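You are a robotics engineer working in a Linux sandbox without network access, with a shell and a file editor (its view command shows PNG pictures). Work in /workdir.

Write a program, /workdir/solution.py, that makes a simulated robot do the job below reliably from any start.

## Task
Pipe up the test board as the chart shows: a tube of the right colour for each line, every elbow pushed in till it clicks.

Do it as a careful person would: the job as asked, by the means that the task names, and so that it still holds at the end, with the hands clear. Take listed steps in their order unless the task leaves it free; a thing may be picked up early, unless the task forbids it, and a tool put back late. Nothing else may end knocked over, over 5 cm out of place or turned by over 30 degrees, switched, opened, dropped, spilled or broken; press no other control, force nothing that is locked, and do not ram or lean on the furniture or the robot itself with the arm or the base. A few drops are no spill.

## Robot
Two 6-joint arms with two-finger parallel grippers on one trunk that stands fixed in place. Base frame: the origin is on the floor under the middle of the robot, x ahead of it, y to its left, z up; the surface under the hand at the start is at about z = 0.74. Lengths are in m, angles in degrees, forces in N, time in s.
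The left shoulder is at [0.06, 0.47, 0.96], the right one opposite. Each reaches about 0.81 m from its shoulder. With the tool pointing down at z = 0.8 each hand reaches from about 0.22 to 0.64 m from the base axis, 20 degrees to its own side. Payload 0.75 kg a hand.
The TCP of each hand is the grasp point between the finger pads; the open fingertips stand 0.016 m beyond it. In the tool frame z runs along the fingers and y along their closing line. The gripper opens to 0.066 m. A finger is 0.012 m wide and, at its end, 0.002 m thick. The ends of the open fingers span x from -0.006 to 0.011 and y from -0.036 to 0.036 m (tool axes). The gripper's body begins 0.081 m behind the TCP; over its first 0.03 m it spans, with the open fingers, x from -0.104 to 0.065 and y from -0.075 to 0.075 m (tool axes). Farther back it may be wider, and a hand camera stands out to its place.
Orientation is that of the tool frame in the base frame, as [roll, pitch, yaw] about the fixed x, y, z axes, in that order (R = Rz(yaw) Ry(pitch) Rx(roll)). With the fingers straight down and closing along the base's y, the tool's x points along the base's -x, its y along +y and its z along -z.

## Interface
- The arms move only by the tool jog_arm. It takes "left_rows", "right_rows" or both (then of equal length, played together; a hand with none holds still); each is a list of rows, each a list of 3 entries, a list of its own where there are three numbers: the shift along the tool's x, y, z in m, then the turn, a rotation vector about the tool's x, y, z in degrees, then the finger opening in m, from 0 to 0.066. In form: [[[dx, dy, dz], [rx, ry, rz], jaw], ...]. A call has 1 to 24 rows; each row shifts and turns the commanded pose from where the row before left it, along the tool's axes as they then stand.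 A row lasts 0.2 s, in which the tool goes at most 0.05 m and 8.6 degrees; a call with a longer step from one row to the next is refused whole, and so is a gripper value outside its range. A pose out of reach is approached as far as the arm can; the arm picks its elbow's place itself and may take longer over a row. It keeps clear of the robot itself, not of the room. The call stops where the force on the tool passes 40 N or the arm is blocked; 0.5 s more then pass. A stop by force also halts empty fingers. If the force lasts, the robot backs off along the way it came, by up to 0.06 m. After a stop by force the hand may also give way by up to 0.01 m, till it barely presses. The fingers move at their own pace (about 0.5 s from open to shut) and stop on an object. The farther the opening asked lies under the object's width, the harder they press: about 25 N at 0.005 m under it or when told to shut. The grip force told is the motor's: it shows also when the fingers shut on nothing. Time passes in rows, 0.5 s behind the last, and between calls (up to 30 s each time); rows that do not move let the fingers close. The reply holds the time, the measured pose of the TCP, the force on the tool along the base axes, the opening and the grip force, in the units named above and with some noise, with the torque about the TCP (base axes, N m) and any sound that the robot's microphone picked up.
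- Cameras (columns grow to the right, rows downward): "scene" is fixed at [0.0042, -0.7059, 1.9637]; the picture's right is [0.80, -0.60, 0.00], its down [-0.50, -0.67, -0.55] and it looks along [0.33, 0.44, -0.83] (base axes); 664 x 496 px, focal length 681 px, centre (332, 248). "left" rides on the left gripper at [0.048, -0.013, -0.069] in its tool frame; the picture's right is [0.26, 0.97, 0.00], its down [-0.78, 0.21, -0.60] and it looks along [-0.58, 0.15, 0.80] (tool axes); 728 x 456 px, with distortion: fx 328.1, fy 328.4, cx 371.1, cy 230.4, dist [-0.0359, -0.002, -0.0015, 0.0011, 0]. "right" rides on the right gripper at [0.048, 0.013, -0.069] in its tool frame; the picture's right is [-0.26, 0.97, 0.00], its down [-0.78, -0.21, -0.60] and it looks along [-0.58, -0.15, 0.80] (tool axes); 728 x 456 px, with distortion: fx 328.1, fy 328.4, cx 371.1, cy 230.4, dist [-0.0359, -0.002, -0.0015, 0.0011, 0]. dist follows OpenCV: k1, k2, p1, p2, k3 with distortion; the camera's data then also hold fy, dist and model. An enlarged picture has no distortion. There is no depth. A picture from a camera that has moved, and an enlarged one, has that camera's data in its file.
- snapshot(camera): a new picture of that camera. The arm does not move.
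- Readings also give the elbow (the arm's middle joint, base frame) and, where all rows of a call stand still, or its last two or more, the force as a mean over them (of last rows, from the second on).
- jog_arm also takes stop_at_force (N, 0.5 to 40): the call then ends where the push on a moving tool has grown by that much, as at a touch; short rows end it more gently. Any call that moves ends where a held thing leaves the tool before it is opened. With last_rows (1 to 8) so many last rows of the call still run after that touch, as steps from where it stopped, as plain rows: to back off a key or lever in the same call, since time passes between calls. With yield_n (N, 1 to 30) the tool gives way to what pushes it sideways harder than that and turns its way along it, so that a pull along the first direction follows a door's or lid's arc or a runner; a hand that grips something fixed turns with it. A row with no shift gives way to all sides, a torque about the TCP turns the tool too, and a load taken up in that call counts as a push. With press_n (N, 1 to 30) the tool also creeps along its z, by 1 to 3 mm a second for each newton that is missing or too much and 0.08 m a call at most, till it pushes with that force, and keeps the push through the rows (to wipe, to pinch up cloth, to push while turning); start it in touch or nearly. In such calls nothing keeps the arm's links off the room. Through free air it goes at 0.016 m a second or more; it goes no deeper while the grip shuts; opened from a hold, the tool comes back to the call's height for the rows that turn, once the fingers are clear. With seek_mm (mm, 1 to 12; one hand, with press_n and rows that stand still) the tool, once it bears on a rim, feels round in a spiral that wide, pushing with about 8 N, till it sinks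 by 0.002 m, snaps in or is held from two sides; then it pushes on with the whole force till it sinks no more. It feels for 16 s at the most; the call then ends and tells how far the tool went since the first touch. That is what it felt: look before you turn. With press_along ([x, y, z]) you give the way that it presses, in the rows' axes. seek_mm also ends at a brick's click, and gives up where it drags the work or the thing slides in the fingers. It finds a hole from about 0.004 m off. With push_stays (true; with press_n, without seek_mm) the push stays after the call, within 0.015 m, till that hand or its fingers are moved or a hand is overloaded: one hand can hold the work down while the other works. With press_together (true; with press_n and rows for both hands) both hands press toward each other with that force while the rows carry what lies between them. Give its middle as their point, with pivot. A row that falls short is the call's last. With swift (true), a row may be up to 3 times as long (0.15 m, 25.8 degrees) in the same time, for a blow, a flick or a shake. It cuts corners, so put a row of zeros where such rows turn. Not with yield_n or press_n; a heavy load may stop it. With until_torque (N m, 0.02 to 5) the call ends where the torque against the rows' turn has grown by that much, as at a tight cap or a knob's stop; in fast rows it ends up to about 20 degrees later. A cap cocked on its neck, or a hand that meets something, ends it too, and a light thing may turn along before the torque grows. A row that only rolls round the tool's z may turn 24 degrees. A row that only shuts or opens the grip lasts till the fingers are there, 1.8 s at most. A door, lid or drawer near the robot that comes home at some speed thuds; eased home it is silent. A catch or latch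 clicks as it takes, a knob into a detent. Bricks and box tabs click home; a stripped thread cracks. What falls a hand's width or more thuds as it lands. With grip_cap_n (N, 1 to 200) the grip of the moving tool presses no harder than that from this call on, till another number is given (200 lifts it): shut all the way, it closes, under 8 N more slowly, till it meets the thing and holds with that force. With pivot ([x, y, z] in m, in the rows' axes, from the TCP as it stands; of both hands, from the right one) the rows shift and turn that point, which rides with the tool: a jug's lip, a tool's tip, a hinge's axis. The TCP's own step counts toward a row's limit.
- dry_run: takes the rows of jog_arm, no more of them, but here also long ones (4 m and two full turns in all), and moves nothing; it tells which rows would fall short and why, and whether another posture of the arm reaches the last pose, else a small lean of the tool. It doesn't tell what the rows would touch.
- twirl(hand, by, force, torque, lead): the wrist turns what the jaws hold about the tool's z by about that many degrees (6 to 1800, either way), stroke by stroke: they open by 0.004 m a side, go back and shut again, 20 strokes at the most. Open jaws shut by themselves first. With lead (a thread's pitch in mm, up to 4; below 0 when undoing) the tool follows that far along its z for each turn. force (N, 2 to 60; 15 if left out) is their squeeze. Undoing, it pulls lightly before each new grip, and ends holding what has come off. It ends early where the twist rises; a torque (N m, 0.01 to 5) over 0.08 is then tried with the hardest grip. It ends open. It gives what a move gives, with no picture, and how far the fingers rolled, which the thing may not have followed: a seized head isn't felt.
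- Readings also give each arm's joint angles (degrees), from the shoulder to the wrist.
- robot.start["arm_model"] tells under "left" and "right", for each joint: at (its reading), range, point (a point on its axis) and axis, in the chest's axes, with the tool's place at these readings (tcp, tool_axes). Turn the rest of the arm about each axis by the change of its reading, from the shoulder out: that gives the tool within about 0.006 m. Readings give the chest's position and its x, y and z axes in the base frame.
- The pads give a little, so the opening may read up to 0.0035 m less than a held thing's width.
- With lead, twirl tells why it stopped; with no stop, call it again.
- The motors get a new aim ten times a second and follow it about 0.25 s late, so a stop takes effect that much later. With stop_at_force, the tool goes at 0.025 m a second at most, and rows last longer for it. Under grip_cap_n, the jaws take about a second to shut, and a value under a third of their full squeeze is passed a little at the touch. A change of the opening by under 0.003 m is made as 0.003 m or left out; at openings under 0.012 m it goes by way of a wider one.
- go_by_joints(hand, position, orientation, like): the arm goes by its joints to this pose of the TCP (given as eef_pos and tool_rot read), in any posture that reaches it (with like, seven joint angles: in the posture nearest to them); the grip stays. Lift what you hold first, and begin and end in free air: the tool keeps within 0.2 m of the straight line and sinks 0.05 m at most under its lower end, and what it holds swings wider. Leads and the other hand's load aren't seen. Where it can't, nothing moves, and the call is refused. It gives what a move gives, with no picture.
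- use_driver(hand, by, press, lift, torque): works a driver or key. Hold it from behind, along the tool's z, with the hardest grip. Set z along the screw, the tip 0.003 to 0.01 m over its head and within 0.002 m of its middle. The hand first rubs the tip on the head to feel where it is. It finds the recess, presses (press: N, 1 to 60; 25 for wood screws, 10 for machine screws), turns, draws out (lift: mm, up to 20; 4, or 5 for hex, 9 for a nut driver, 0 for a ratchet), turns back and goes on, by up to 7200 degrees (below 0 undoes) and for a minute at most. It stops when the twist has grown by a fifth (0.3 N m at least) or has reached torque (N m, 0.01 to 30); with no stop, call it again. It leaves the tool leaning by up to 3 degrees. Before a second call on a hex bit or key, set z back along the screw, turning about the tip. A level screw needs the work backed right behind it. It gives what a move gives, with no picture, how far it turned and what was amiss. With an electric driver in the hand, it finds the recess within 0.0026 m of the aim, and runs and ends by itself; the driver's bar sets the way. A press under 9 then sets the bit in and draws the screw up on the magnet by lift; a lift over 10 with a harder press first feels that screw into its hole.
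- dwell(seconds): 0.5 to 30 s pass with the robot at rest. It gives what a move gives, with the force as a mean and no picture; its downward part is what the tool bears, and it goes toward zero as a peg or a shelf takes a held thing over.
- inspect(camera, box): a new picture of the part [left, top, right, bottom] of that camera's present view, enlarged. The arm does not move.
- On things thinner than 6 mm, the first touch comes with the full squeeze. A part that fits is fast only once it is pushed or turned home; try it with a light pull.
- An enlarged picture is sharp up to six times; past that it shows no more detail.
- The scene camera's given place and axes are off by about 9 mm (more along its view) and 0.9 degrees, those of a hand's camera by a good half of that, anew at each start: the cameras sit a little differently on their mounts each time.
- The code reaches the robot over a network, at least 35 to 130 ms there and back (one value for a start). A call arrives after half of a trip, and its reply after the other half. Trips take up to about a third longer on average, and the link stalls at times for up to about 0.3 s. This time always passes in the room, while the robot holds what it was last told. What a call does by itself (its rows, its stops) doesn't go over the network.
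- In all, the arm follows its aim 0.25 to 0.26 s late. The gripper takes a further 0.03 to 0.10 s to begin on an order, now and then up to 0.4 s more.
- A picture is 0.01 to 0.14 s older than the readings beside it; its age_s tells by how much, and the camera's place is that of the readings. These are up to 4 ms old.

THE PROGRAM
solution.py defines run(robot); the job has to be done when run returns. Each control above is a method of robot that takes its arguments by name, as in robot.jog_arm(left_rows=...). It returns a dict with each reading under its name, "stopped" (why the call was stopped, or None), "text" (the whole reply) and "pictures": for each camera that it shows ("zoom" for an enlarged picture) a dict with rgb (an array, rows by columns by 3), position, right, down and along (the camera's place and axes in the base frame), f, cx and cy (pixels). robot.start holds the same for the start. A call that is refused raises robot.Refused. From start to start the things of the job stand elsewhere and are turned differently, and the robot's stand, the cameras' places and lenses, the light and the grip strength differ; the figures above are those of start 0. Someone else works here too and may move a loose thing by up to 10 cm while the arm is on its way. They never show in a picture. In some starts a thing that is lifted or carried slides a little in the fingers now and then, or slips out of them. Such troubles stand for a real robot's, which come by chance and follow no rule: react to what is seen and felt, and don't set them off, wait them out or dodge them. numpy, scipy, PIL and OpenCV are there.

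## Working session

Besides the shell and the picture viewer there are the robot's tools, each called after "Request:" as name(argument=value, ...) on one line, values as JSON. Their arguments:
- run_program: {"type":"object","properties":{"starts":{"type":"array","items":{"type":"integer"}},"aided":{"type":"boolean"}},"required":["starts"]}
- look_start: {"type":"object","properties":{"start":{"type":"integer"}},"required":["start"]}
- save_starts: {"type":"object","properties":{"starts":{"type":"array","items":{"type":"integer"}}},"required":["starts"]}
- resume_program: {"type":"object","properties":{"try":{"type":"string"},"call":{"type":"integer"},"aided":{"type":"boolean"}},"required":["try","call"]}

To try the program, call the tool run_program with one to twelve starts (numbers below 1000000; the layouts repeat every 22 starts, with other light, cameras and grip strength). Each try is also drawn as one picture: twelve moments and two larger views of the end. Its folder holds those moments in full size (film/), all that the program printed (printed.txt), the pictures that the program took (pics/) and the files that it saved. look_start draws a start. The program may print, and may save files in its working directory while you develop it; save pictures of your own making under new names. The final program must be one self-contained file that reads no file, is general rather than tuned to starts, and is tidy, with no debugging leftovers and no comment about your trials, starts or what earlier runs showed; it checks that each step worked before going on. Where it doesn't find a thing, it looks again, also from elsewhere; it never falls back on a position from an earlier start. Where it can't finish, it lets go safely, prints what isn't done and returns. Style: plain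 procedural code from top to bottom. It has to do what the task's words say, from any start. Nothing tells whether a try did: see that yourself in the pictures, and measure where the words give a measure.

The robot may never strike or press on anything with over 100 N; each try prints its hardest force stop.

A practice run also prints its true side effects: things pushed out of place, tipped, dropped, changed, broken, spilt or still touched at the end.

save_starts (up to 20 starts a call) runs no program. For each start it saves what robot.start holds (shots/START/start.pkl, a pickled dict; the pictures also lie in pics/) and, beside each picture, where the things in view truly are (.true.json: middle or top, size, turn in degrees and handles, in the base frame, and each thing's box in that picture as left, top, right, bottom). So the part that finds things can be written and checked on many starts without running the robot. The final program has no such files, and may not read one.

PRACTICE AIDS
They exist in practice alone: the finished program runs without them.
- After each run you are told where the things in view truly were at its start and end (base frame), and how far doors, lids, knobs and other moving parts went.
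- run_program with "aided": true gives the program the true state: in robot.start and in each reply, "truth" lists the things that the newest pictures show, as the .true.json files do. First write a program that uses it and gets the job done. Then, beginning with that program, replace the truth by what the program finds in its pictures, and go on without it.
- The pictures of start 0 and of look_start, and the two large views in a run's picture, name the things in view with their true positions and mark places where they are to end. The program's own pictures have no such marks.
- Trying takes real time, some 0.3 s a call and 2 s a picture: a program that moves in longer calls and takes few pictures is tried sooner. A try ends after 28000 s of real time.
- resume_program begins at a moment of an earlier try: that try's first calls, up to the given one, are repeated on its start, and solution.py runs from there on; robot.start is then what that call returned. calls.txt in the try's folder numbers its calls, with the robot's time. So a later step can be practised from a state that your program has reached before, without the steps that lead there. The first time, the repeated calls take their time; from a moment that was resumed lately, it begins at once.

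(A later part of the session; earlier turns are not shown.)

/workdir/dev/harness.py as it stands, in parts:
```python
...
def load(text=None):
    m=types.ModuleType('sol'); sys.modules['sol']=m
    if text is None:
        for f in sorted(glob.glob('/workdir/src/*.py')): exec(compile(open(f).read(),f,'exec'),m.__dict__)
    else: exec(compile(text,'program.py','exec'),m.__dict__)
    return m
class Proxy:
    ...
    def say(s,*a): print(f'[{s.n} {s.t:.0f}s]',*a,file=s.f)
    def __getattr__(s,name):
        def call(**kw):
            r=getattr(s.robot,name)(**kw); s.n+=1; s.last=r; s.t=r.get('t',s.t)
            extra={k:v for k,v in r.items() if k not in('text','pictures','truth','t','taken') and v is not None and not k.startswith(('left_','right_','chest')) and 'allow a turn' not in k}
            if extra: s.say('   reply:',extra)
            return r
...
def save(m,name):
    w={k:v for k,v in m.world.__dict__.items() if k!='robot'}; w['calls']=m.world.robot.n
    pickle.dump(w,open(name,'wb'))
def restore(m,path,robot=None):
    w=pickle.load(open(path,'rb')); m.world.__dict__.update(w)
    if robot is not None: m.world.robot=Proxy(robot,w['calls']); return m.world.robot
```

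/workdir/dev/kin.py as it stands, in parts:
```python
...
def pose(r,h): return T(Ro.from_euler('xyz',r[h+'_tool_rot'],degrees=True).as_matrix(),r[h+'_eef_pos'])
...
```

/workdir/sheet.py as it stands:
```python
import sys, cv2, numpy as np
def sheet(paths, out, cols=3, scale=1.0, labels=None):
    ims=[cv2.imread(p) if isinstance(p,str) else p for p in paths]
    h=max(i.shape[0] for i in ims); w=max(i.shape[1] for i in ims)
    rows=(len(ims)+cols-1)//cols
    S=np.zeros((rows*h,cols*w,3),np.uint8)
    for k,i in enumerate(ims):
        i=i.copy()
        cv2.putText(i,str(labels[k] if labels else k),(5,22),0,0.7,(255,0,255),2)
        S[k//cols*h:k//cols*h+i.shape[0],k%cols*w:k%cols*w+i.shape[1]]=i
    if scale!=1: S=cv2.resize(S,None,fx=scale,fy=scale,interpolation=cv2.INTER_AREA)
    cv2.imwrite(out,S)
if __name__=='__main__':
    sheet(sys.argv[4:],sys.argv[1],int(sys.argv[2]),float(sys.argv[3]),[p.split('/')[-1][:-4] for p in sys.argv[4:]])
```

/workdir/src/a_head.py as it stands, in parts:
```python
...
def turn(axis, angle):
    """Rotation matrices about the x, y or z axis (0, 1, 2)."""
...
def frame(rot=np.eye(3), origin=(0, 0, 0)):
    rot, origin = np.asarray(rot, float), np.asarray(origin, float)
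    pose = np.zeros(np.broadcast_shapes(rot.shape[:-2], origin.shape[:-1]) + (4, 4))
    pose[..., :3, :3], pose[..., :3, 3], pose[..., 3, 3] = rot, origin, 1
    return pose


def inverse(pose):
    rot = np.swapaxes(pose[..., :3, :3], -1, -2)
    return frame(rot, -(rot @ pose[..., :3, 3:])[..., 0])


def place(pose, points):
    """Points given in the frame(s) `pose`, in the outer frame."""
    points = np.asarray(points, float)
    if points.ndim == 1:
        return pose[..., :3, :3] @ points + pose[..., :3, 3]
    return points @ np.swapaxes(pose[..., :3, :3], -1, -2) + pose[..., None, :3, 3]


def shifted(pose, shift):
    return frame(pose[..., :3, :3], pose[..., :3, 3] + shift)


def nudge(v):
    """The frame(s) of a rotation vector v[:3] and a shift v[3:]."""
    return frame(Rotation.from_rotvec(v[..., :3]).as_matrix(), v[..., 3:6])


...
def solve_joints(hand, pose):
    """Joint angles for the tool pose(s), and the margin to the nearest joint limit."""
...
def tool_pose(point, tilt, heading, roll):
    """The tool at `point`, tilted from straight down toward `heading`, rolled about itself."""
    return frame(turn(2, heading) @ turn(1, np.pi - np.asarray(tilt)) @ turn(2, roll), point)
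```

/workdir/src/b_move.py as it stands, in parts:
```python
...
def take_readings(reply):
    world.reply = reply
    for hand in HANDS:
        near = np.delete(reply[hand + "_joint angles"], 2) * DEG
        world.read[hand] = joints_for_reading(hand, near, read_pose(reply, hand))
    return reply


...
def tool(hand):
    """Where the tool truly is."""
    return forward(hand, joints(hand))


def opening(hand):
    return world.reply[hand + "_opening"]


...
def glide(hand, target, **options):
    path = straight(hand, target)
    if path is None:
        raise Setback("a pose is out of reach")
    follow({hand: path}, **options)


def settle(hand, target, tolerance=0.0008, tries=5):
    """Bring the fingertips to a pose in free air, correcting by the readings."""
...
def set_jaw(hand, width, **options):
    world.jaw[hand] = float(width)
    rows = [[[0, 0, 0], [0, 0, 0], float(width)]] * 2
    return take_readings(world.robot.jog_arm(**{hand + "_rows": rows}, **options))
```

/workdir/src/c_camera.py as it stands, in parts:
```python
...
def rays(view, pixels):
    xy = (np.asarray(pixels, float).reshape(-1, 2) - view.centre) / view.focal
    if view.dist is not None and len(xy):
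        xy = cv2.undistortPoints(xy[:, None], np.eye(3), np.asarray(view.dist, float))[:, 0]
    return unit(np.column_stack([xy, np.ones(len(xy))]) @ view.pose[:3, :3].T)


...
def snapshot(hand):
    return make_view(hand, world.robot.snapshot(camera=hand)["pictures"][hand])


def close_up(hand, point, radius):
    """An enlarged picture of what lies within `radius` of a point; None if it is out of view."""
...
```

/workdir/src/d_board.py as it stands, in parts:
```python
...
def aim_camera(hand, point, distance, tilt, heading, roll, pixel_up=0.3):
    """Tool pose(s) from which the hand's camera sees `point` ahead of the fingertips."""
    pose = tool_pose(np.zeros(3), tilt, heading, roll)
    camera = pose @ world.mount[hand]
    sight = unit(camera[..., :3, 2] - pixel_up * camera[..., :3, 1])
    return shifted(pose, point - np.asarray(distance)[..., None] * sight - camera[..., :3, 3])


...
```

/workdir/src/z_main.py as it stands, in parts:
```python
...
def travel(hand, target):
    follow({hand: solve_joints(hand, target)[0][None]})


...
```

View /workdir/tmp/a.png

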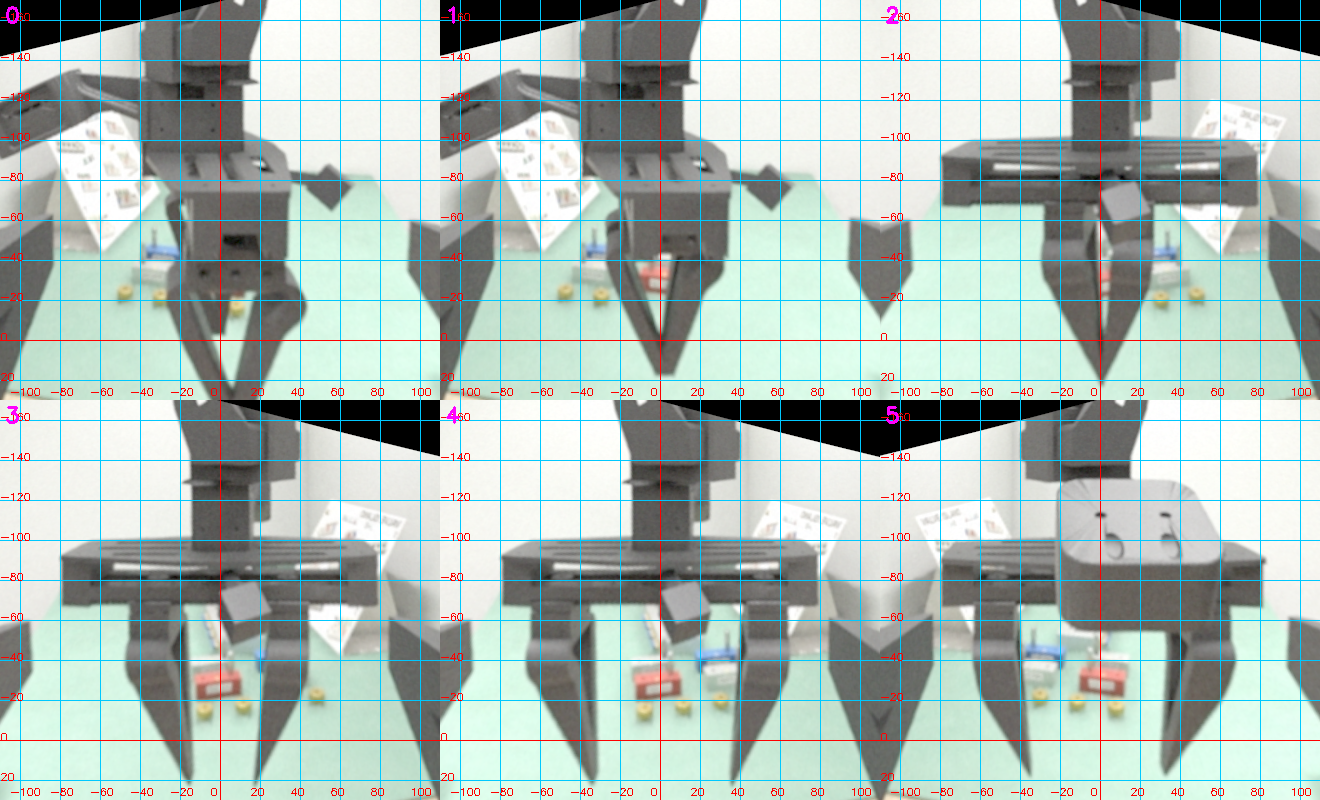

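```bash
cd /workdir; sed -i "s/ and 'allow a turn' not in k}/ and 'allow a turn' not in k and 'times; it has' not in k}/" dev/harness.py; cat > solution.py <<'E'
import sys; sys.path.insert(0,'/workdir/dev')
from harness import *
def run(robot):
    m=load(); globals().update({k:v for k,v in m.__dict__.items() if k!='run' and not k.startswith('__')})
    P=restore(m,'/workdir/runs/006_start3/calib.pkl',robot); take_readings(robot.start)
    out=[]
    travel('left',tool_pose([0.33,0.3,1.05],40*DEG,-60*DEG,0))
    set_jaw('right',0.02)
    G=tool_pose([0.490,-0.398,0.7555],0,0,0)
    travel('right',shifted(G,[0,0,0.08])); snapshot('right')
    glide('right',shifted(G,[0,0,0.02])); P.say('err',settle('right',shifted(G,[0,0,0.02]))); 
    glide('right',G,stride=0.01); P.say(tool('right')[:3,3]-G[:3,3],world.reply['right_ft_force']); snapshot('right')
    set_jaw('right',0); P.say('open',opening('right'),world.reply['right_grasp_force']); snapshot('right')
    for d in ([-0.01,0,0.05],[-0.05,0,0.13],[-0.11,0.01,0.19],[-0.13,0.02,0.3]):
        glide('right',shifted(G,d))
    H=tool_pose([0.40,-0.15,1.10],0,90*DEG,0)
    travel('right',H); P.say('open',opening('right'))
    pt=place(tool('right'),[-0.04,0,0.014])
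    def look(pt,d,tilt,head,roll,n=1,rad=0.035):
        L=aim_camera('left',pt,d,tilt*DEG,head*DEG,roll*DEG,pixel_up=0.3)
        mg=solve_joints('left',L)[1]/DEG; P.say(mg, L[:3,3])
        if mg<0: return
        travel('left',L)
        v=snapshot('left')
        for i in range(n):
            out.append((v,close_up('left',pt,rad),tool('right'),pt,P.t))
            if n>1: P.dwell(seconds=0.5)
    save(m,'held.pkl')
    look(pt,0.15,60,-70,180)
    look(pt,0.15,70,-30,180)
    low=np.array([0.40,-0.2,0.9])
    look(low,0.25,60,-70,180,n=1,rad=0.08)
    for i in range(2):
        glide('right',shifted(H,[0.03*(1-i),0,0])); 
    for i in range(12): out.append((None,close_up('left',low,0.08),tool('right'),low,P.t))
    pickle.dump(out,open('el.pkl','wb'))
    save(m,'end.pkl')
E
```

```text
(no output)
```

Request:
resume_program(try="006_start3", call=44)

```text
start 3: the program ran to its end; ended at 134 s after 43 calls; force stops 0; side effects: tb yellow4 is still touched; picture: runs/009_start3/film.png
truly, at the start (base frame, m): blue air tube middle [0.366, 0.219, 0.754]; blue elbow middle [0.267, 0.232, 0.753], turned -97.0 degrees; blue elbow middle [0.495, 0.209, 0.746], turned 166.0 degrees; blue air tube middle [0.64, -0.257, 0.743]; blue elbow middle [0.588, -0.142, 0.746], turned -179.0 degrees; blue elbow middle [0.624, -0.33, 0.747], turned 141.0 degrees; blue air tube middle [0.632, 0.353, 0.747]; blue elbow middle [0.513, 0.352, 0.747], turned 127.0 degrees; blue elbow middle [0.675, 0.383, 0.748], turned 177.0 degrees; yellow air tube middle [0.391, 0.128, 0.744]; yellow elbow middle [0.284, 0.112, 0.746], turned -151.0 degrees; yellow elbow middle [0.491, 0.158, 0.746], turned -92.0 degrees; yellow air tube middle [0.402, -0.384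, 0.755]; yellow elbow middle [0.353, -0.372, 0.746], turned 150.0 degrees; yellow elbow middle [0.525, -0.387, 0.746], turned -180.0 degrees; red air tube middle [0.462, 0.323, 0.751]
truly, at the end (base frame, m): blue air tube middle [0.366, 0.219, 0.754]; blue elbow middle [0.267, 0.232, 0.753], turned -97.0 degrees; blue elbow middle [0.495, 0.209, 0.746], turned 166.0 degrees; blue air tube middle [0.64, -0.257, 0.743]; blue elbow middle [0.588, -0.142, 0.746], turned -179.0 degrees; blue elbow middle [0.624, -0.33, 0.747], turned 141.0 degrees; blue air tube middle [0.632, 0.353, 0.747]; blue elbow middle [0.513, 0.352, 0.747], turned 127.0 degrees; blue elbow middle [0.675, 0.383, 0.748], turned 177.0 degrees; yellow air tube middle [0.391, 0.128, 0.744]; yellow elbow middle [0.284, 0.112, 0.746], turned -151.0 degrees; yellow elbow middle [0.491, 0.158, 0.746], turned -92.0 degrees; yellow air tube middle [0.392, -0.183, 1.011]; yellow elbow middle [0.409, -0.186, 0.918], turned -129.0 degrees; yellow elbow middle [0.397, -0.12, 1.071], turned -177.0 degrees; red air tube middle [0.462, 0.323, 0.751]
```

```bash
cd /workdir; cat runs/009_start3/log.txt; ls runs/009_start3/pics | grep png | tr '\n' ' '; cd runs/009_start3/pics; python3 /workdir/sheet.py /workdir/tmp/a.png 4 0.55 $(ls *.png | tail -20 | head -12) $(ls *.png | tail -20 | tail -8 | sed -n '2p;4p;6p;8p')
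```

```text
[50 89s] err 0.0007265327112177192
[51 90s] [ 0.     -0.0002  0.0012] [2.9, -0.3, 8.2]
[53 92s] open 0.0023 33.4
[59 100s] open 0.0022
[59 100s] 17.63058741292121 [ 0.3787 -0.0553  1.1222]
[63 107s] 31.172543405778104 [ 0.3432 -0.0788  1.1114]
[68 119s] 0.9082587372348773 [ 0.3647 -0.0806  1.0122]
058_right.png 064_right.png 067_right.png 070_right.png 080_left.png 081_zoom.png 087_left.png 088_zoom.png 093_left.png 094_zoom.png 097_zoom.png 098_zoom.png 099_zoom.png 100_zoom.png 101_zoom.png 102_zoom.png 103_zoom.png 104_zoom.png 105_zoom.png 106_zoom.png 107_zoom.png 108_zoom.png 
```

View /workdir/tmp/a.png

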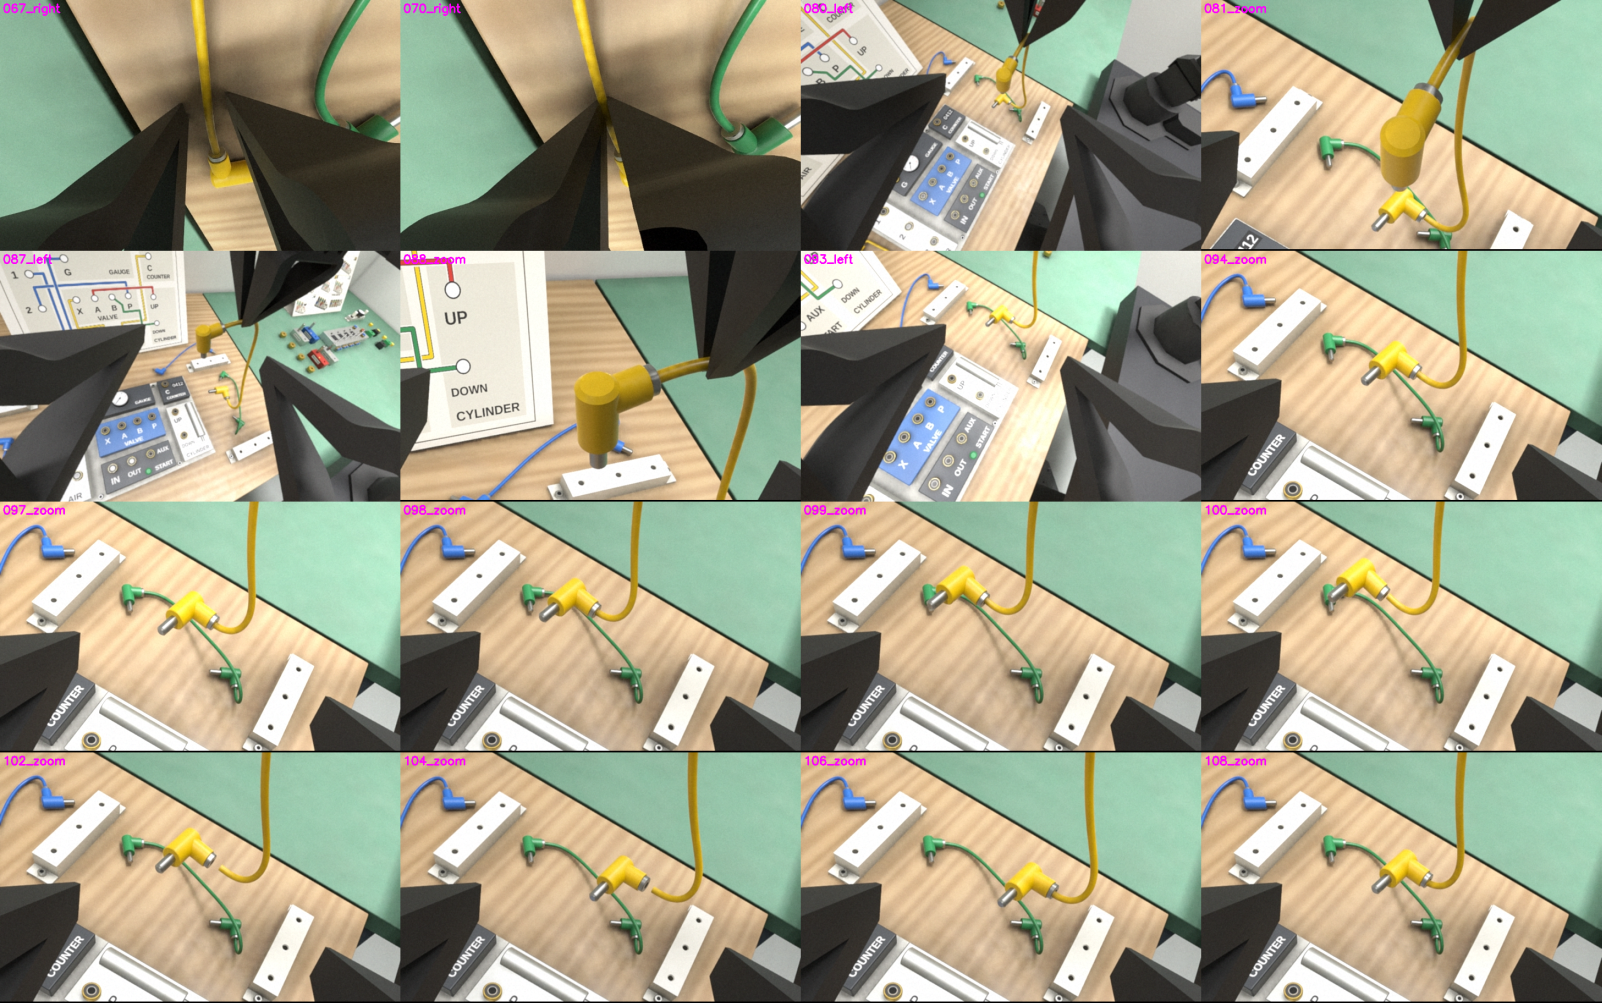

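```bash
cd /workdir; cat > tmp/fit0.py <<'E'
import pickle,sys,cv2
sys.path.insert(0,'/workdir/dev'); sys.path.insert(0,'/workdir')
from harness import *
from sheet import sheet
from scipy.optimize import least_squares
m=load(); restore(m,'/workdir/runs/009_start3/end.pkl'); globals().update({k:v for k,v in m.__dict__.items() if not k.startswith('__')})
out=pickle.load(open('runs/009_start3/el.pkl','rb'))
def mask(v):
    im=v.rgb.astype(np.float32); return (np.minimum(im[...,0],im[...,1])-im[...,2])/(im.max(2)+10)>0.45
def sd(o,d,part):
    ax,a,b,R=part; i,j=(ax+1)%3,(ax+2)%3
    dp=np.sqrt(d[...,i]**2+d[...,j]**2)+1e-9
    v=np.abs(o[...,i]*d[...,j]-o[...,j]*d[...,i])/dp
    z=o[...,ax]-d[...,ax]*(o[...,i]*d[...,i]+o[...,j]*d[...,j])/dp**2
    u=(np.abs(z-(a+b)/2)-(b-a)/2)*dp
    c=np.abs(d[...,ax])+1e-6
    e=np.sqrt((u/c)**2+v**2); g=np.sqrt((u/c/c)**2+v**2)/e
    return np.where(u>0,(e-R)/g,v-R)
def parts(p): return [(2,-p[0]+p[5],p[1]-p[5],p[2]),(2,-p[0],p[1],p[2]-p[5]),(0,0,p[3]-p[5],p[4]),(0,0,p[3],p[4]-p[5])]
p0=np.array([7,18,6.5,15.5,5.8,0.7])/1000
vs=[out[0][1],out[1][1]]
C=[];cen=[]
for v in vs:
    k=cv2.morphologyEx(mask(v).astype(np.uint8),cv2.MORPH_OPEN,cv2.getStructuringElement(2,(5,5)))
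    k2=cv2.morphologyEx(k,cv2.MORPH_OPEN,cv2.getStructuringElement(2,(45,45)))
    ys,xs=np.nonzero(k2); cen.append(rays(v,[xs.mean(),ys.mean()])[0])
    c=np.concatenate(cv2.findContours(k,cv2.RETR_LIST,cv2.CHAIN_APPROX_NONE)[0])[:,0]
    c=c[cv2.dilate(k2,np.ones((21,21)))[c[:,1],c[:,0]]>0][::4]
    C.append(rays(v,c))
A=sum(np.eye(3)-np.outer(d,d) for d in cen); b=sum((np.eye(3)-np.outer(d,d))@v.pose[:3,3] for d,v in zip(cen,vs)); c0=np.linalg.solve(A,b); print(c0)
def res(x,E0,free):
    E=E0@nudge(x[:6]); p=p0+(x[6:] if free else 0); r=[]
    for v,d in zip(vs,C):
        o=place(inverse(E),v.pose[:3,3]); dl=d@E[:3,:3]
        r.append(np.min([sd(o,dl,q) for q in parts(p)],0))
    return np.concatenate(r)*1000
E0=frame(np.column_stack([[0,-1,0],[-1,0,0],[0,0,-1]]),c0+[0,0.003,0.004])
s=least_squares(res,np.zeros(6),args=(E0,False),loss='cauchy',f_scale=1,x_scale=[1]*3+[0.01]*3); E0=E0@nudge(s.x)
s=least_squares(res,np.zeros(12),args=(E0,True),loss='cauchy',f_scale=0.15,x_scale=[1]*3+[0.01]*9); E=E0@nudge(s.x[:6]); p=p0+s.x[6:]
print(p*1000,np.median(np.abs(s.fun))); print(E); print('in tool',inverse(out[0][2])@E)
ims=[]
for v in vs:
    im=v.rgb[...,::-1].copy(); yy,xx=np.mgrid[:im.shape[0],:im.shape[1]]; d=rays(v,np.column_stack([xx.ravel(),yy.ravel()]))@E[:3,:3]; o=place(inverse(E),v.pose[:3,3])
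    for ps,col in((parts(p),(255,0,0)),([(2,0.018,0.030,0.003),(0,0.0155,0.0185,0.00475)],(0,0,255))):
        k=(np.min([sd(o,d,q) for q in ps],0)<0).reshape(yy.shape).astype(np.uint8); cv2.drawContours(im,cv2.findContours(k,cv2.RETR_LIST,cv2.CHAIN_APPROX_NONE)[0],-1,col,1)
    ims.append(im)
sheet(ims,'tmp/a.png',2,1)
E
python3 tmp/fit0.py
```

```text
[ 0.3986 -0.1168  1.077 ]
[ 5.9587 17.8438  5.4689 16.403   5.2464  0.    ] 0.14140867771274837
[[ 0.0382 -0.9957 -0.0845  0.3983]
 [-0.9678 -0.0158 -0.2513 -0.1106]
 [ 0.2488  0.0914 -0.9642  1.0774]
 [ 0.      0.      0.      1.    ]]
in tool [[ 0.9682  0.0161  0.2497 -0.0396]
 [-0.0381  0.9958  0.0832  0.0008]
 [-0.2473 -0.09    0.9647  0.0217]
 [ 0.      0.      0.      1.    ]]
```

View /workdir/tmp/a.png

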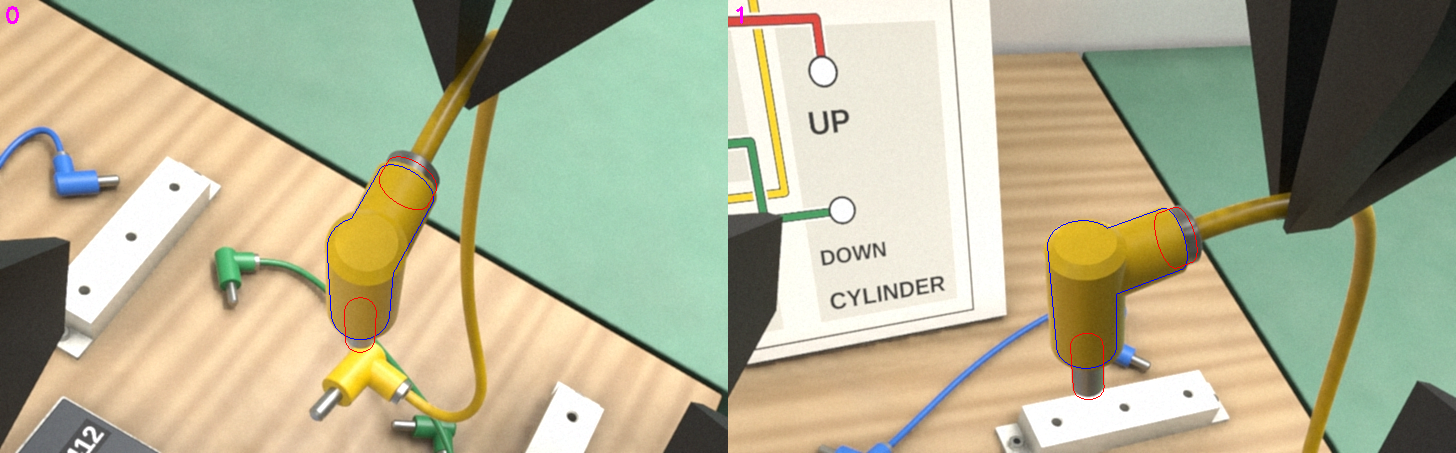

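```bash
cd /workdir; cat > solution.py <<'E'
import sys; sys.path.insert(0,'/workdir/dev')
from harness import *
def run(robot):
    m=load(); globals().update({k:v for k,v in m.__dict__.items() if k!='run' and not k.startswith('__')})
    P=restore(m,'/workdir/runs/009_start3/held.pkl',robot); take_readings(robot.start)
    out=[]
    port=place(world.board,PORTS['C'])
    tipl=np.array([-0.0396,0.0008,0.0217])+0.030*np.array([0.25,0.083,0.965])
    T=tool_pose([0,0,0],14*DEG,50*DEG,0); T=shifted(T,port-place(T,tipl))
    P.say(solve_joints('right',T)[1]/DEG)
    travel('right',shifted(T,[-0.05,-0.08,0.25]));travel('right',shifted(T,[0,0,0.05]))
    L=aim_camera('left',port+[0,0,0.015],0.2,55*DEG,-55*DEG,180*DEG,pixel_up=0.3); P.say(solve_joints('left',L)[1]/DEG,L[:3,3])
    travel('left',L)
    settle('right',shifted(T,[0,0,0.008]))
    snapshot('left'); out.append((close_up('left',port+[0,0,0.018],0.03),tool('right')))
    out.append((snapshot('right'),tool('right')))
    save(m,'above.pkl')
    for dz in (0.003,0,-0.003,-0.006,-0.009,-0.012):
        glide('right',shifted(T,[0,0,dz]),stride=0.005); P.say(dz,(tool('right')[:3,3]-T[:3,3])*1000,world.reply['right_ft_force'])
        out.append((close_up('left',port+[0,0,0.018],0.03),tool('right')))
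    pickle.dump(out,open('el.pkl','wb'))
    save(m,'end.pkl')
E
python3 -c "
import pickle;print(pickle.load(open('/workdir/runs/009_start3/held.pkl','rb'))['calls'])"; tail -50 runs/009_start3/calls.txt | head -22
```

```text
59
38 70.1 s jog_arm
39 70.8 s jog_arm
40 70.9 s snapshot
41 73.4 s jog_arm
42 73.4 s snapshot
43 76.6 s jog_arm
44 76.7 s snapshot
45 79.9 s jog_arm
46 81.1 s jog_arm
47 86.5 s jog_arm
48 87.6 s jog_arm
49 87.7 s snapshot
50 88.9 s jog_arm
51 90.2 s jog_arm
52 90.3 s snapshot
53 91.5 s jog_arm
54 91.5 s snapshot
55 92.7 s jog_arm
56 94.1 s jog_arm
57 95.4 s jog_arm
58 97.0 s jog_arm
59 100.5 s jog_arm
```

Request:
resume_program(try="009_start3", call=59)

```text
start 3: the program ran to its end; ended at 120 s after 20 calls; force stops 0; side effects: tb yellow4 is still touched; picture: runs/010_start3/film.png
truly, at the start (base frame, m): blue air tube middle [0.366, 0.219, 0.754]; blue elbow middle [0.267, 0.232, 0.753], turned -97.0 degrees; blue elbow middle [0.495, 0.209, 0.746], turned 166.0 degrees; blue air tube middle [0.64, -0.257, 0.743]; blue elbow middle [0.588, -0.142, 0.746], turned -179.0 degrees; blue elbow middle [0.624, -0.33, 0.747], turned 141.0 degrees; blue air tube middle [0.632, 0.353, 0.747]; blue elbow middle [0.513, 0.352, 0.747], turned 127.0 degrees; blue elbow middle [0.675, 0.383, 0.748], turned 177.0 degrees; yellow air tube middle [0.391, 0.128, 0.744]; yellow elbow middle [0.284, 0.112, 0.746], turned -151.0 degrees; yellow elbow middle [0.491, 0.158, 0.746], turned -92.0 degrees; yellow air tube middle [0.402, -0.384, 0.755]; yellow elbow middle [0.353, -0.372, 0.746], turned 150.0 degrees; yellow elbow middle [0.525, -0.387, 0.746], turned -180.0 degrees; red air tube middle [0.462, 0.323,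 0.751]
truly, at the end (base frame, m): blue air tube middle [0.366, 0.219, 0.754]; blue elbow middle [0.267, 0.232, 0.753], turned -97.0 degrees; blue elbow middle [0.495, 0.209, 0.746], turned 166.0 degrees; blue air tube middle [0.64, -0.257, 0.743]; blue elbow middle [0.588, -0.142, 0.746], turned -179.0 degrees; blue elbow middle [0.624, -0.33, 0.747], turned 141.0 degrees; blue air tube middle [0.632, 0.353, 0.747]; blue elbow middle [0.513, 0.352, 0.747], turned 127.0 degrees; yellow air tube middle [0.391, 0.128, 0.744]; yellow elbow middle [0.284, 0.112, 0.746], turned -151.0 degrees; yellow elbow middle [0.491, 0.158, 0.746], turned -92.0 degrees; yellow air tube middle [0.452, -0.209, 0.77]; yellow elbow middle [0.445, -0.233, 0.758], turned -174.0 degrees; yellow elbow middle [0.513, -0.135, 0.793], turned 175.0 degrees; red air tube middle [0.462, 0.323, 0.751]; red elbow middle [0.384, 0.276, 0.746], turned 156.0 degrees
```

```bash
cd /workdir; cat > dev/last.sh <<'E'
#!/bin/bash
# last.sh N cols scale : sheet of the last N pictures of the newest try
d=${4:-$(ls -d /workdir/runs/* | tail -1)}; cd $d/pics; python3 /workdir/sheet.py /workdir/tmp/a.png $2 $3 $(ls *.png | sort -n | tail -$1)
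E
chmod +x dev/last.sh; cat $(ls -d runs/* | tail -1)/log.txt; dev/last.sh 9 3 0.65
```

```text
[59 0s] 28.183577388620183
[61 105s] -7.414189963883639 [ 0.4816 -0.0658  0.87  ]
[68 114s] 0.003 [-0.0771  0.2804  3.8371] [1.6, 2.0, 4.6]
[70 115s] 0 [-0.6844 -0.2039 -0.6337] [1.7, 0.9, 4.1]
[72 116s] -0.003 [-0.913  -1.2082 -4.7244] [-9.9, -7.2, 2.3]
[74 117s] -0.006 [ 0.2141 -0.8862 -6.0444] [-10.9, -6.8, 2.6]
[76 118s] -0.009 [ 0.1681  1.9248 -8.3186] [2.1, 1.4, 3.7]
[78 120s] -0.012 [  0.1602   1.1664 -11.0661] [1.6, 1.9, 4.3]
```

View /workdir/tmp/a.png

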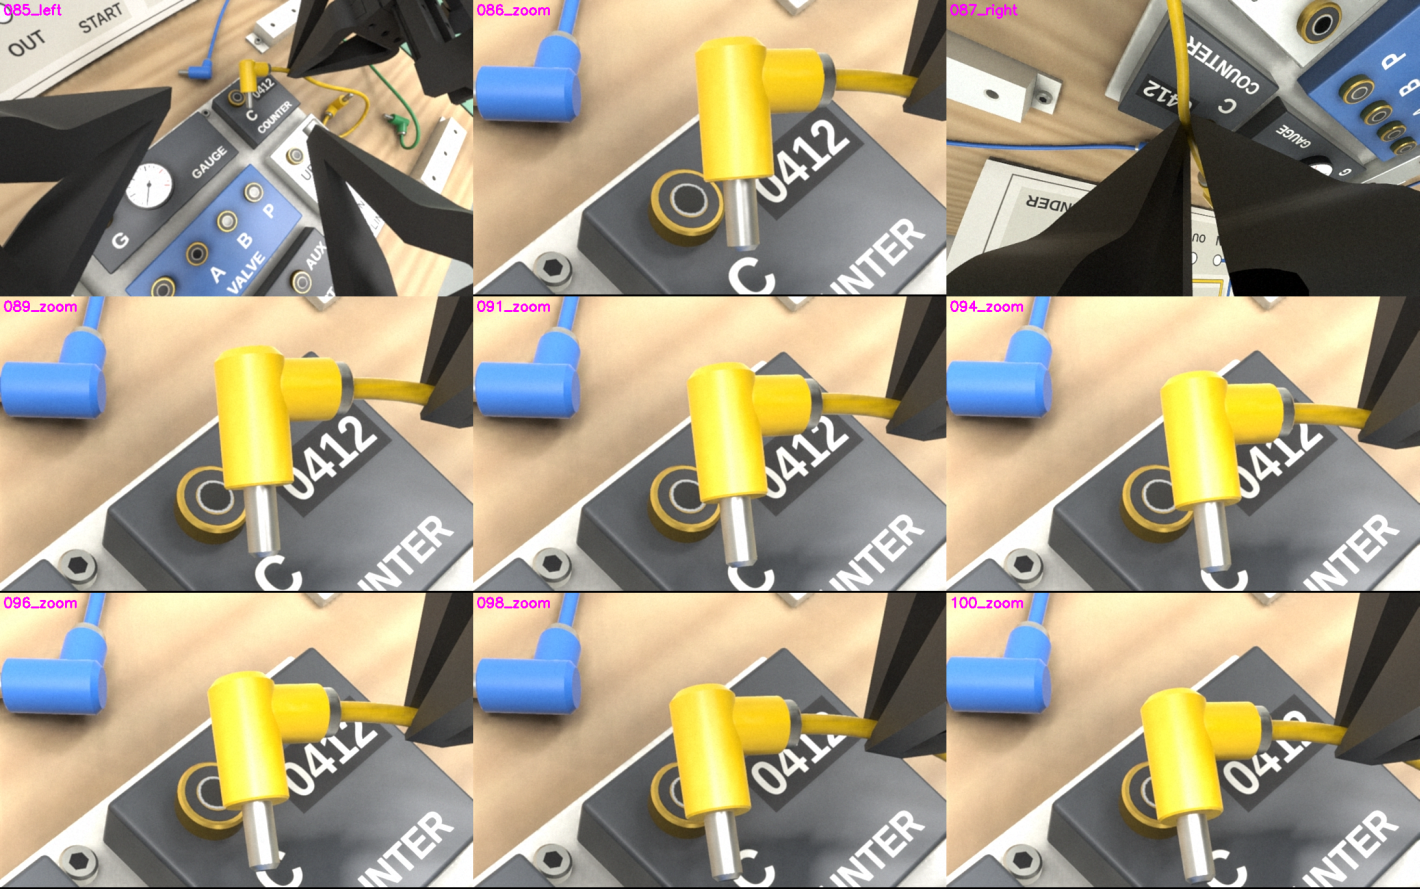

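```bash
cd /workdir; cat > solution.py <<'E'
import sys; sys.path.insert(0,'/workdir/dev')
from harness import *
def run(robot):
    m=load(); globals().update({k:v for k,v in m.__dict__.items() if k!='run' and not k.startswith('__')})
    P=restore(m,'/workdir/runs/006_start3/calib.pkl',robot); take_readings(robot.start)
    travel('left',tool_pose([0.33,0.3,1.05],40*DEG,-60*DEG,0))
    for G,far in ((tool_pose([0.497,-0.398,0.7555],0,0,180*DEG),[-0.13,0.02]),):
        set_jaw('right',0.02)
        G=tool_pose([0.497,-0.398,0.7555],10*DEG,0,175*DEG)
        P.say(solve_joints('right',G)[0]/DEG)
        travel('right',shifted(G,[0,0,0.08]))
        glide('right',shifted(G,[0,0,0.02])); P.say('err',settle('right',shifted(G,[0,0,0.02]))); 
        glide('right',G,stride=0.01); P.say(tool('right')[:3,3]-G[:3,3],world.reply['right_ft_force']); snapshot('right')
        set_jaw('right',0); P.say('open',opening('right'),world.reply['right_grasp_force']); snapshot('right')
        for d in ([-0.0,0,0.02],[-0.01,0,0.05],[-0.05,0,0.13],[-0.11,0.01,0.19],[-0.13,0.02,0.3]):
            glide('right',shifted(G,d)); snapshot('right')
        P.dwell(seconds=5); snapshot('right')
        H=tool('right')
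        for a in (30,-30):
            glide('right',H@frame(turn(0,a*DEG))); snapshot('right')
        glide('right',H)
        for d in ([-0.11,0.01,0.15],[-0.03,0.0,0.06]):
            glide('right',shifted(G,d)); snapshot('right')
E
```

```text
(no output)
```

Request:
resume_program(try="006_start3", call=44)

```text
start 3: the program crashed; ended at 101 s after 21 calls; force stops 0; side effects: tb yellow4 is still touched; picture: runs/011_start3/film.png
truly, at the start (base frame, m): blue air tube middle [0.366, 0.219, 0.754]; blue elbow middle [0.267, 0.232, 0.753], turned -97.0 degrees; blue elbow middle [0.495, 0.209, 0.746], turned 166.0 degrees; blue air tube middle [0.64, -0.257, 0.743]; blue elbow middle [0.588, -0.142, 0.746], turned -179.0 degrees; blue elbow middle [0.624, -0.33, 0.747], turned 141.0 degrees; blue air tube middle [0.632, 0.353, 0.747]; blue elbow middle [0.513, 0.352, 0.747], turned 127.0 degrees; blue elbow middle [0.675, 0.383, 0.748], turned 177.0 degrees; yellow air tube middle [0.391, 0.128, 0.744]; yellow elbow middle [0.284, 0.112, 0.746], turned -151.0 degrees; yellow elbow middle [0.491, 0.158, 0.746], turned -92.0 degrees; yellow air tube middle [0.402, -0.384, 0.755]; yellow elbow middle [0.353, -0.372, 0.746], turned 150.0 degrees; yellow elbow middle [0.525, -0.387, 0.746], turned -180.0 degrees; red air tube middle [0.462, 0.323, 0.751]
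truly, at the end (base frame, m): blue air tube middle [0.366, 0.219, 0.754]; blue elbow middle [0.267, 0.232, 0.753], turned -97.0 degrees; blue elbow middle [0.495, 0.209, 0.746], turned 166.0 degrees; blue air tube middle [0.64, -0.257, 0.743]; blue elbow middle [0.588, -0.142, 0.746], turned -179.0 degrees; blue elbow middle [0.624, -0.33, 0.747], turned 141.0 degrees; blue air tube middle [0.632, 0.353, 0.747]; blue elbow middle [0.513, 0.352, 0.747], turned 127.0 degrees; blue elbow middle [0.675, 0.383, 0.748], turned 177.0 degrees; yellow air tube middle [0.391, 0.128, 0.744]; yellow elbow middle [0.284, 0.112, 0.746], turned -151.0 degrees; yellow elbow middle [0.491, 0.158, 0.746], turned -92.0 degrees; yellow air tube middle [0.341, -0.373, 0.954]; yellow elbow middle [0.338, -0.395, 0.861], turned 113.0 degrees; yellow elbow middle [0.396, -0.377, 1.036], turned 94.0 degrees; red air tube middle [0.462, 0.323, 0.751]
Traceback (most recent call last):
  File "solution.py", line 20, in run
    glide('right',H@frame(turn(0,a*DEG))); snapshot('right')
    ~~~~~^^^^^^^^^^^^^^^^^^^^^^^^^^^^^^^^
  File "/workdir/src/b_move.py", line 120, in glide
    raise Setback("a pose is out of reach")
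sol.Setback: a pose is out of reach
```

```bash
cd /workdir; cat $(ls -d runs/* | tail -1)/log.txt; dev/last.sh 12 4 0.5
```

```text
[46 81s] [  10.1463   32.9068  106.3662   -3.4125   30.925  -172.0764]
[49 86s] err 0.0007938306694610995
[50 88s] [-0.0001  0.0016  0.0015] [-5.6, -1.2, 9.5]
[52 89s] open 0.002 33.0
```

View /workdir/tmp/a.png

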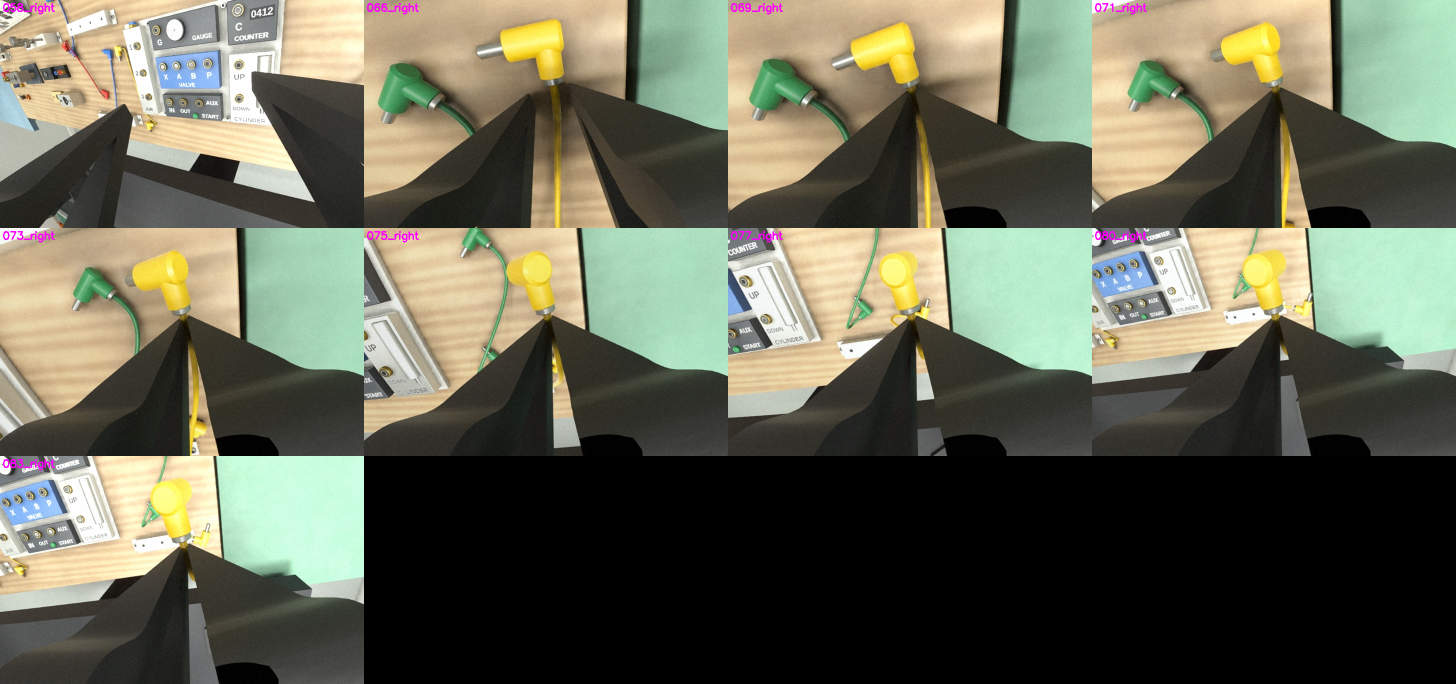

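```bash
cd /workdir; python3 - <<'E'
import json,glob
for s in range(20):
    seen={}
    for f in glob.glob(f'shots/{s}/pics/*.true.json'):
        j=json.load(open(f)); L=j if isinstance(j,list) else j.get('things',j)
        for t in L:
            if 'elbow' in t['name']: seen[tuple(t['centre'])]=t
    print(s,len(seen),[(t['name'][0],t.get('tilt'),round((c[2]-0.74)*1000)) for c,t in seen.items() if not(72<=t.get('tilt',0)<=92 and c[2]<0.75)])
E
```

```text
0 10 [('y', 92, 11)]
1 10 [('b', 39, 14), ('y', 95, 9)]
2 10 [('y', 128, 16)]
3 10 [('b', 90, 13)]
4 10 []
5 10 [('b', 56, 9)]
6 10 [('b', 142, 20), ('y', 102, 9), ('y', 103, 9), ('y', 109, 11)]
7 10 [('b', 94, 9), ('b', 63, 8), ('y', 96, 14), ('y', 2, 25)]
8 10 [('b', 60, 9), ('b', 135, 15), ('b', 109, 11)]
9 10 []
10 10 [('b', 105, 10)]
11 10 [('b', 133, 16), ('y', 100, 8), ('y', 108, 10)]
12 10 [('b', 143, 17), ('y', 99, 10)]
13 10 [('b', 94, 11), ('y', 101, 9)]
14 10 [('b', 94, 8), ('b', 0, 25), ('y', 98, 15)]
15 10 [('b', 108, 13), ('y', 3, 25)]
16 10 []
17 10 [('b', 95, 7)]
18 10 []
19 10 [('b', 3, 25), ('b', 3, 25), ('y', 94, 7)]
```

```bash
cd /workdir; cat > tmp/col.py <<'E'
import pickle,sys,cv2
sys.path.insert(0,'/workdir/dev'); sys.path.insert(0,'/workdir')
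from harness import *
from sheet import sheet
ims=[]
for s,k in ((3,(1,6)),(10,(2,7)),(12,(3,8)),(14,(1,7))):
    views,truth=pickle.load(open(f'runs/006_start{s}/views.pkl','rb'))
    for i in k: ims.append(views[i].rgb[:300,:,::-1])
sheet(ims,'tmp/a.png',2,1)
E
python3 tmp/col.py
```

```text
(no output)
```

View /workdir/tmp/a.png

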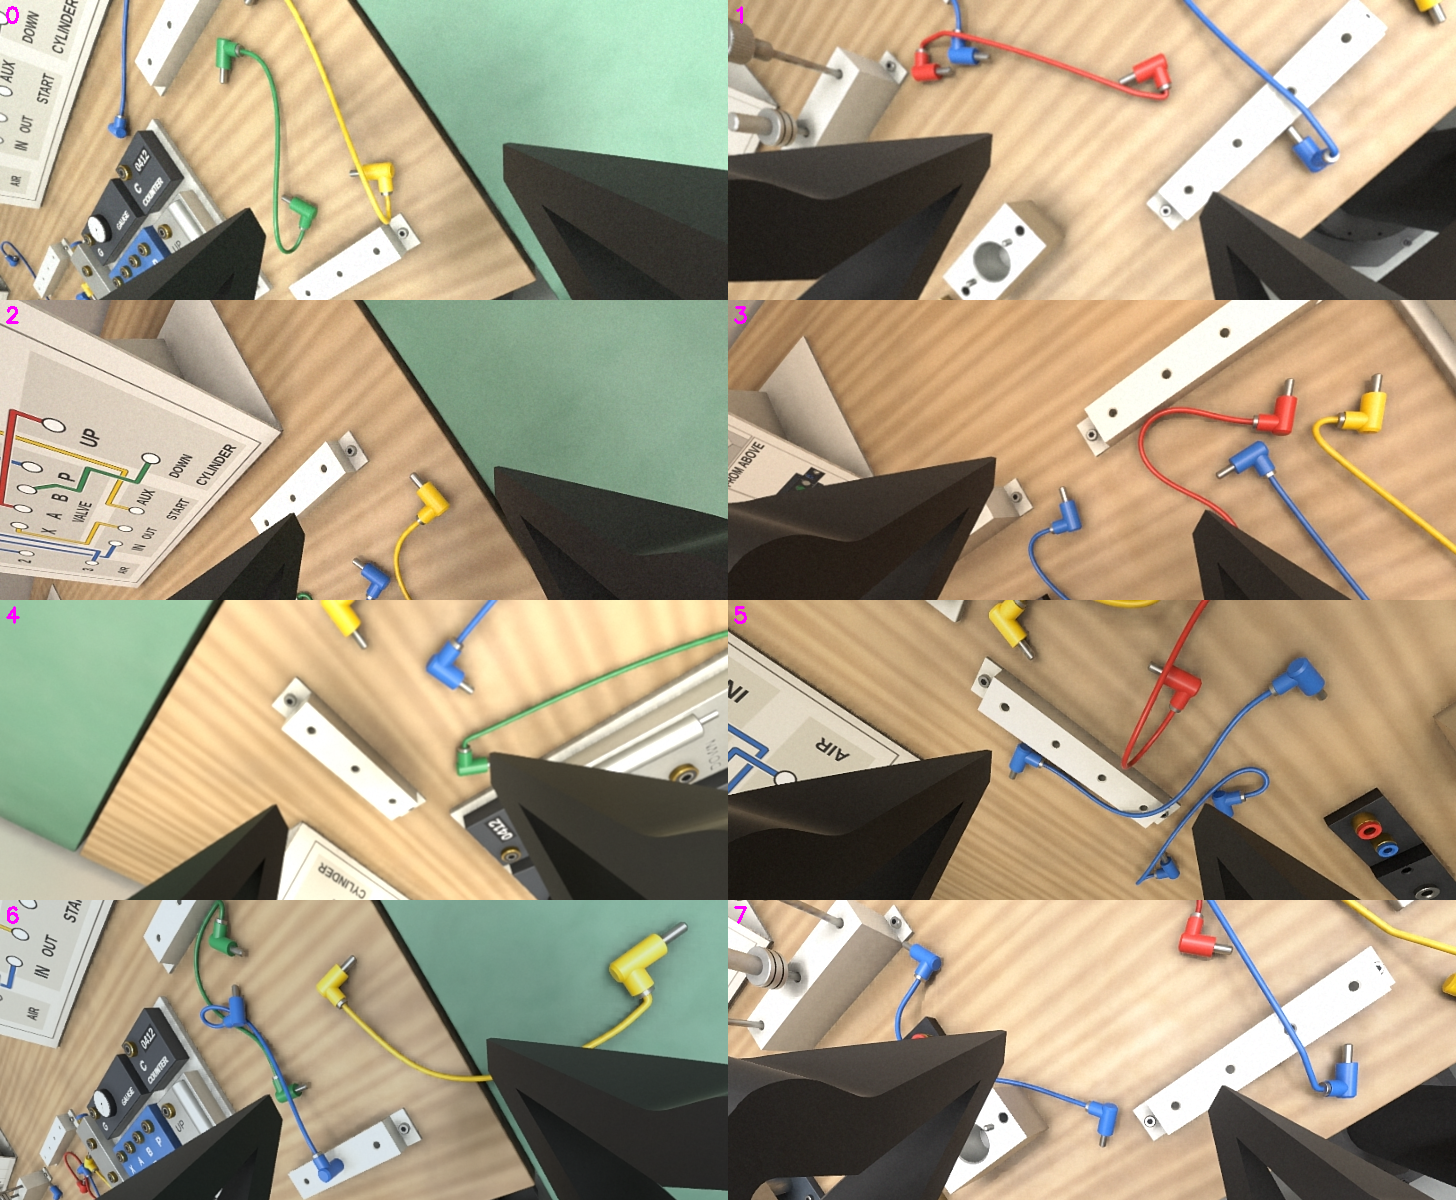

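```bash
cd /workdir; cat > tmp/col2.py <<'E'
import pickle,sys,cv2,glob
sys.path.insert(0,'/workdir/dev'); sys.path.insert(0,'/workdir')
from harness import *
from sheet import sheet
ims=[]
def hs(rgbs):
    H=np.zeros((360,200))
    for rgb in rgbs:
        h=cv2.cvtColor(cv2.GaussianBlur(rgb,(0,0),0.7).astype(np.float32)/255,cv2.COLOR_RGB2HSV); k=h[...,2]>0.3
        H+=np.histogram2d((h[...,0][k]+30)%360,h[...,1][k]*200,bins=(360,200),range=((0,360),(0,200)))[0]
    im=(np.clip(np.log10(H+1)/3,0,1)*255).astype(np.uint8).T[::-1,:270]
    im=cv2.applyColorMap(cv2.resize(im,None,fx=1.3,fy=1,interpolation=0),cv2.COLORMAP_TURBO)
    for h in range(0,240,30): cv2.line(im,(int((h+30)*1.3),0),(int((h+30)*1.3),200),(90,90,90)); cv2.putText(im,str(h),(int((h+30)*1.3),12),0,0.35,(255,255,255))
    for s in (40,80,120,160): cv2.line(im,(0,s),(400,s),(90,90,90))
    return im
for s in (3,10,12,14):
    views,truth=pickle.load(open(f'runs/006_start{s}/views.pkl','rb'))
    for h in('left','right'): ims.append(hs([v.rgb for v in views if v.hand==h]))
for s in (0,1,2,4,5,6,7,8):
    ims.append(hs([cv2.imread(f'shots/{s}/pics/000_{h}.png')[...,::-1].copy() for h in ('left','right')]))
sheet(ims,'tmp/a.png',4,1)
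E
python3 tmp/col2.py
```

```text
(no output)
```

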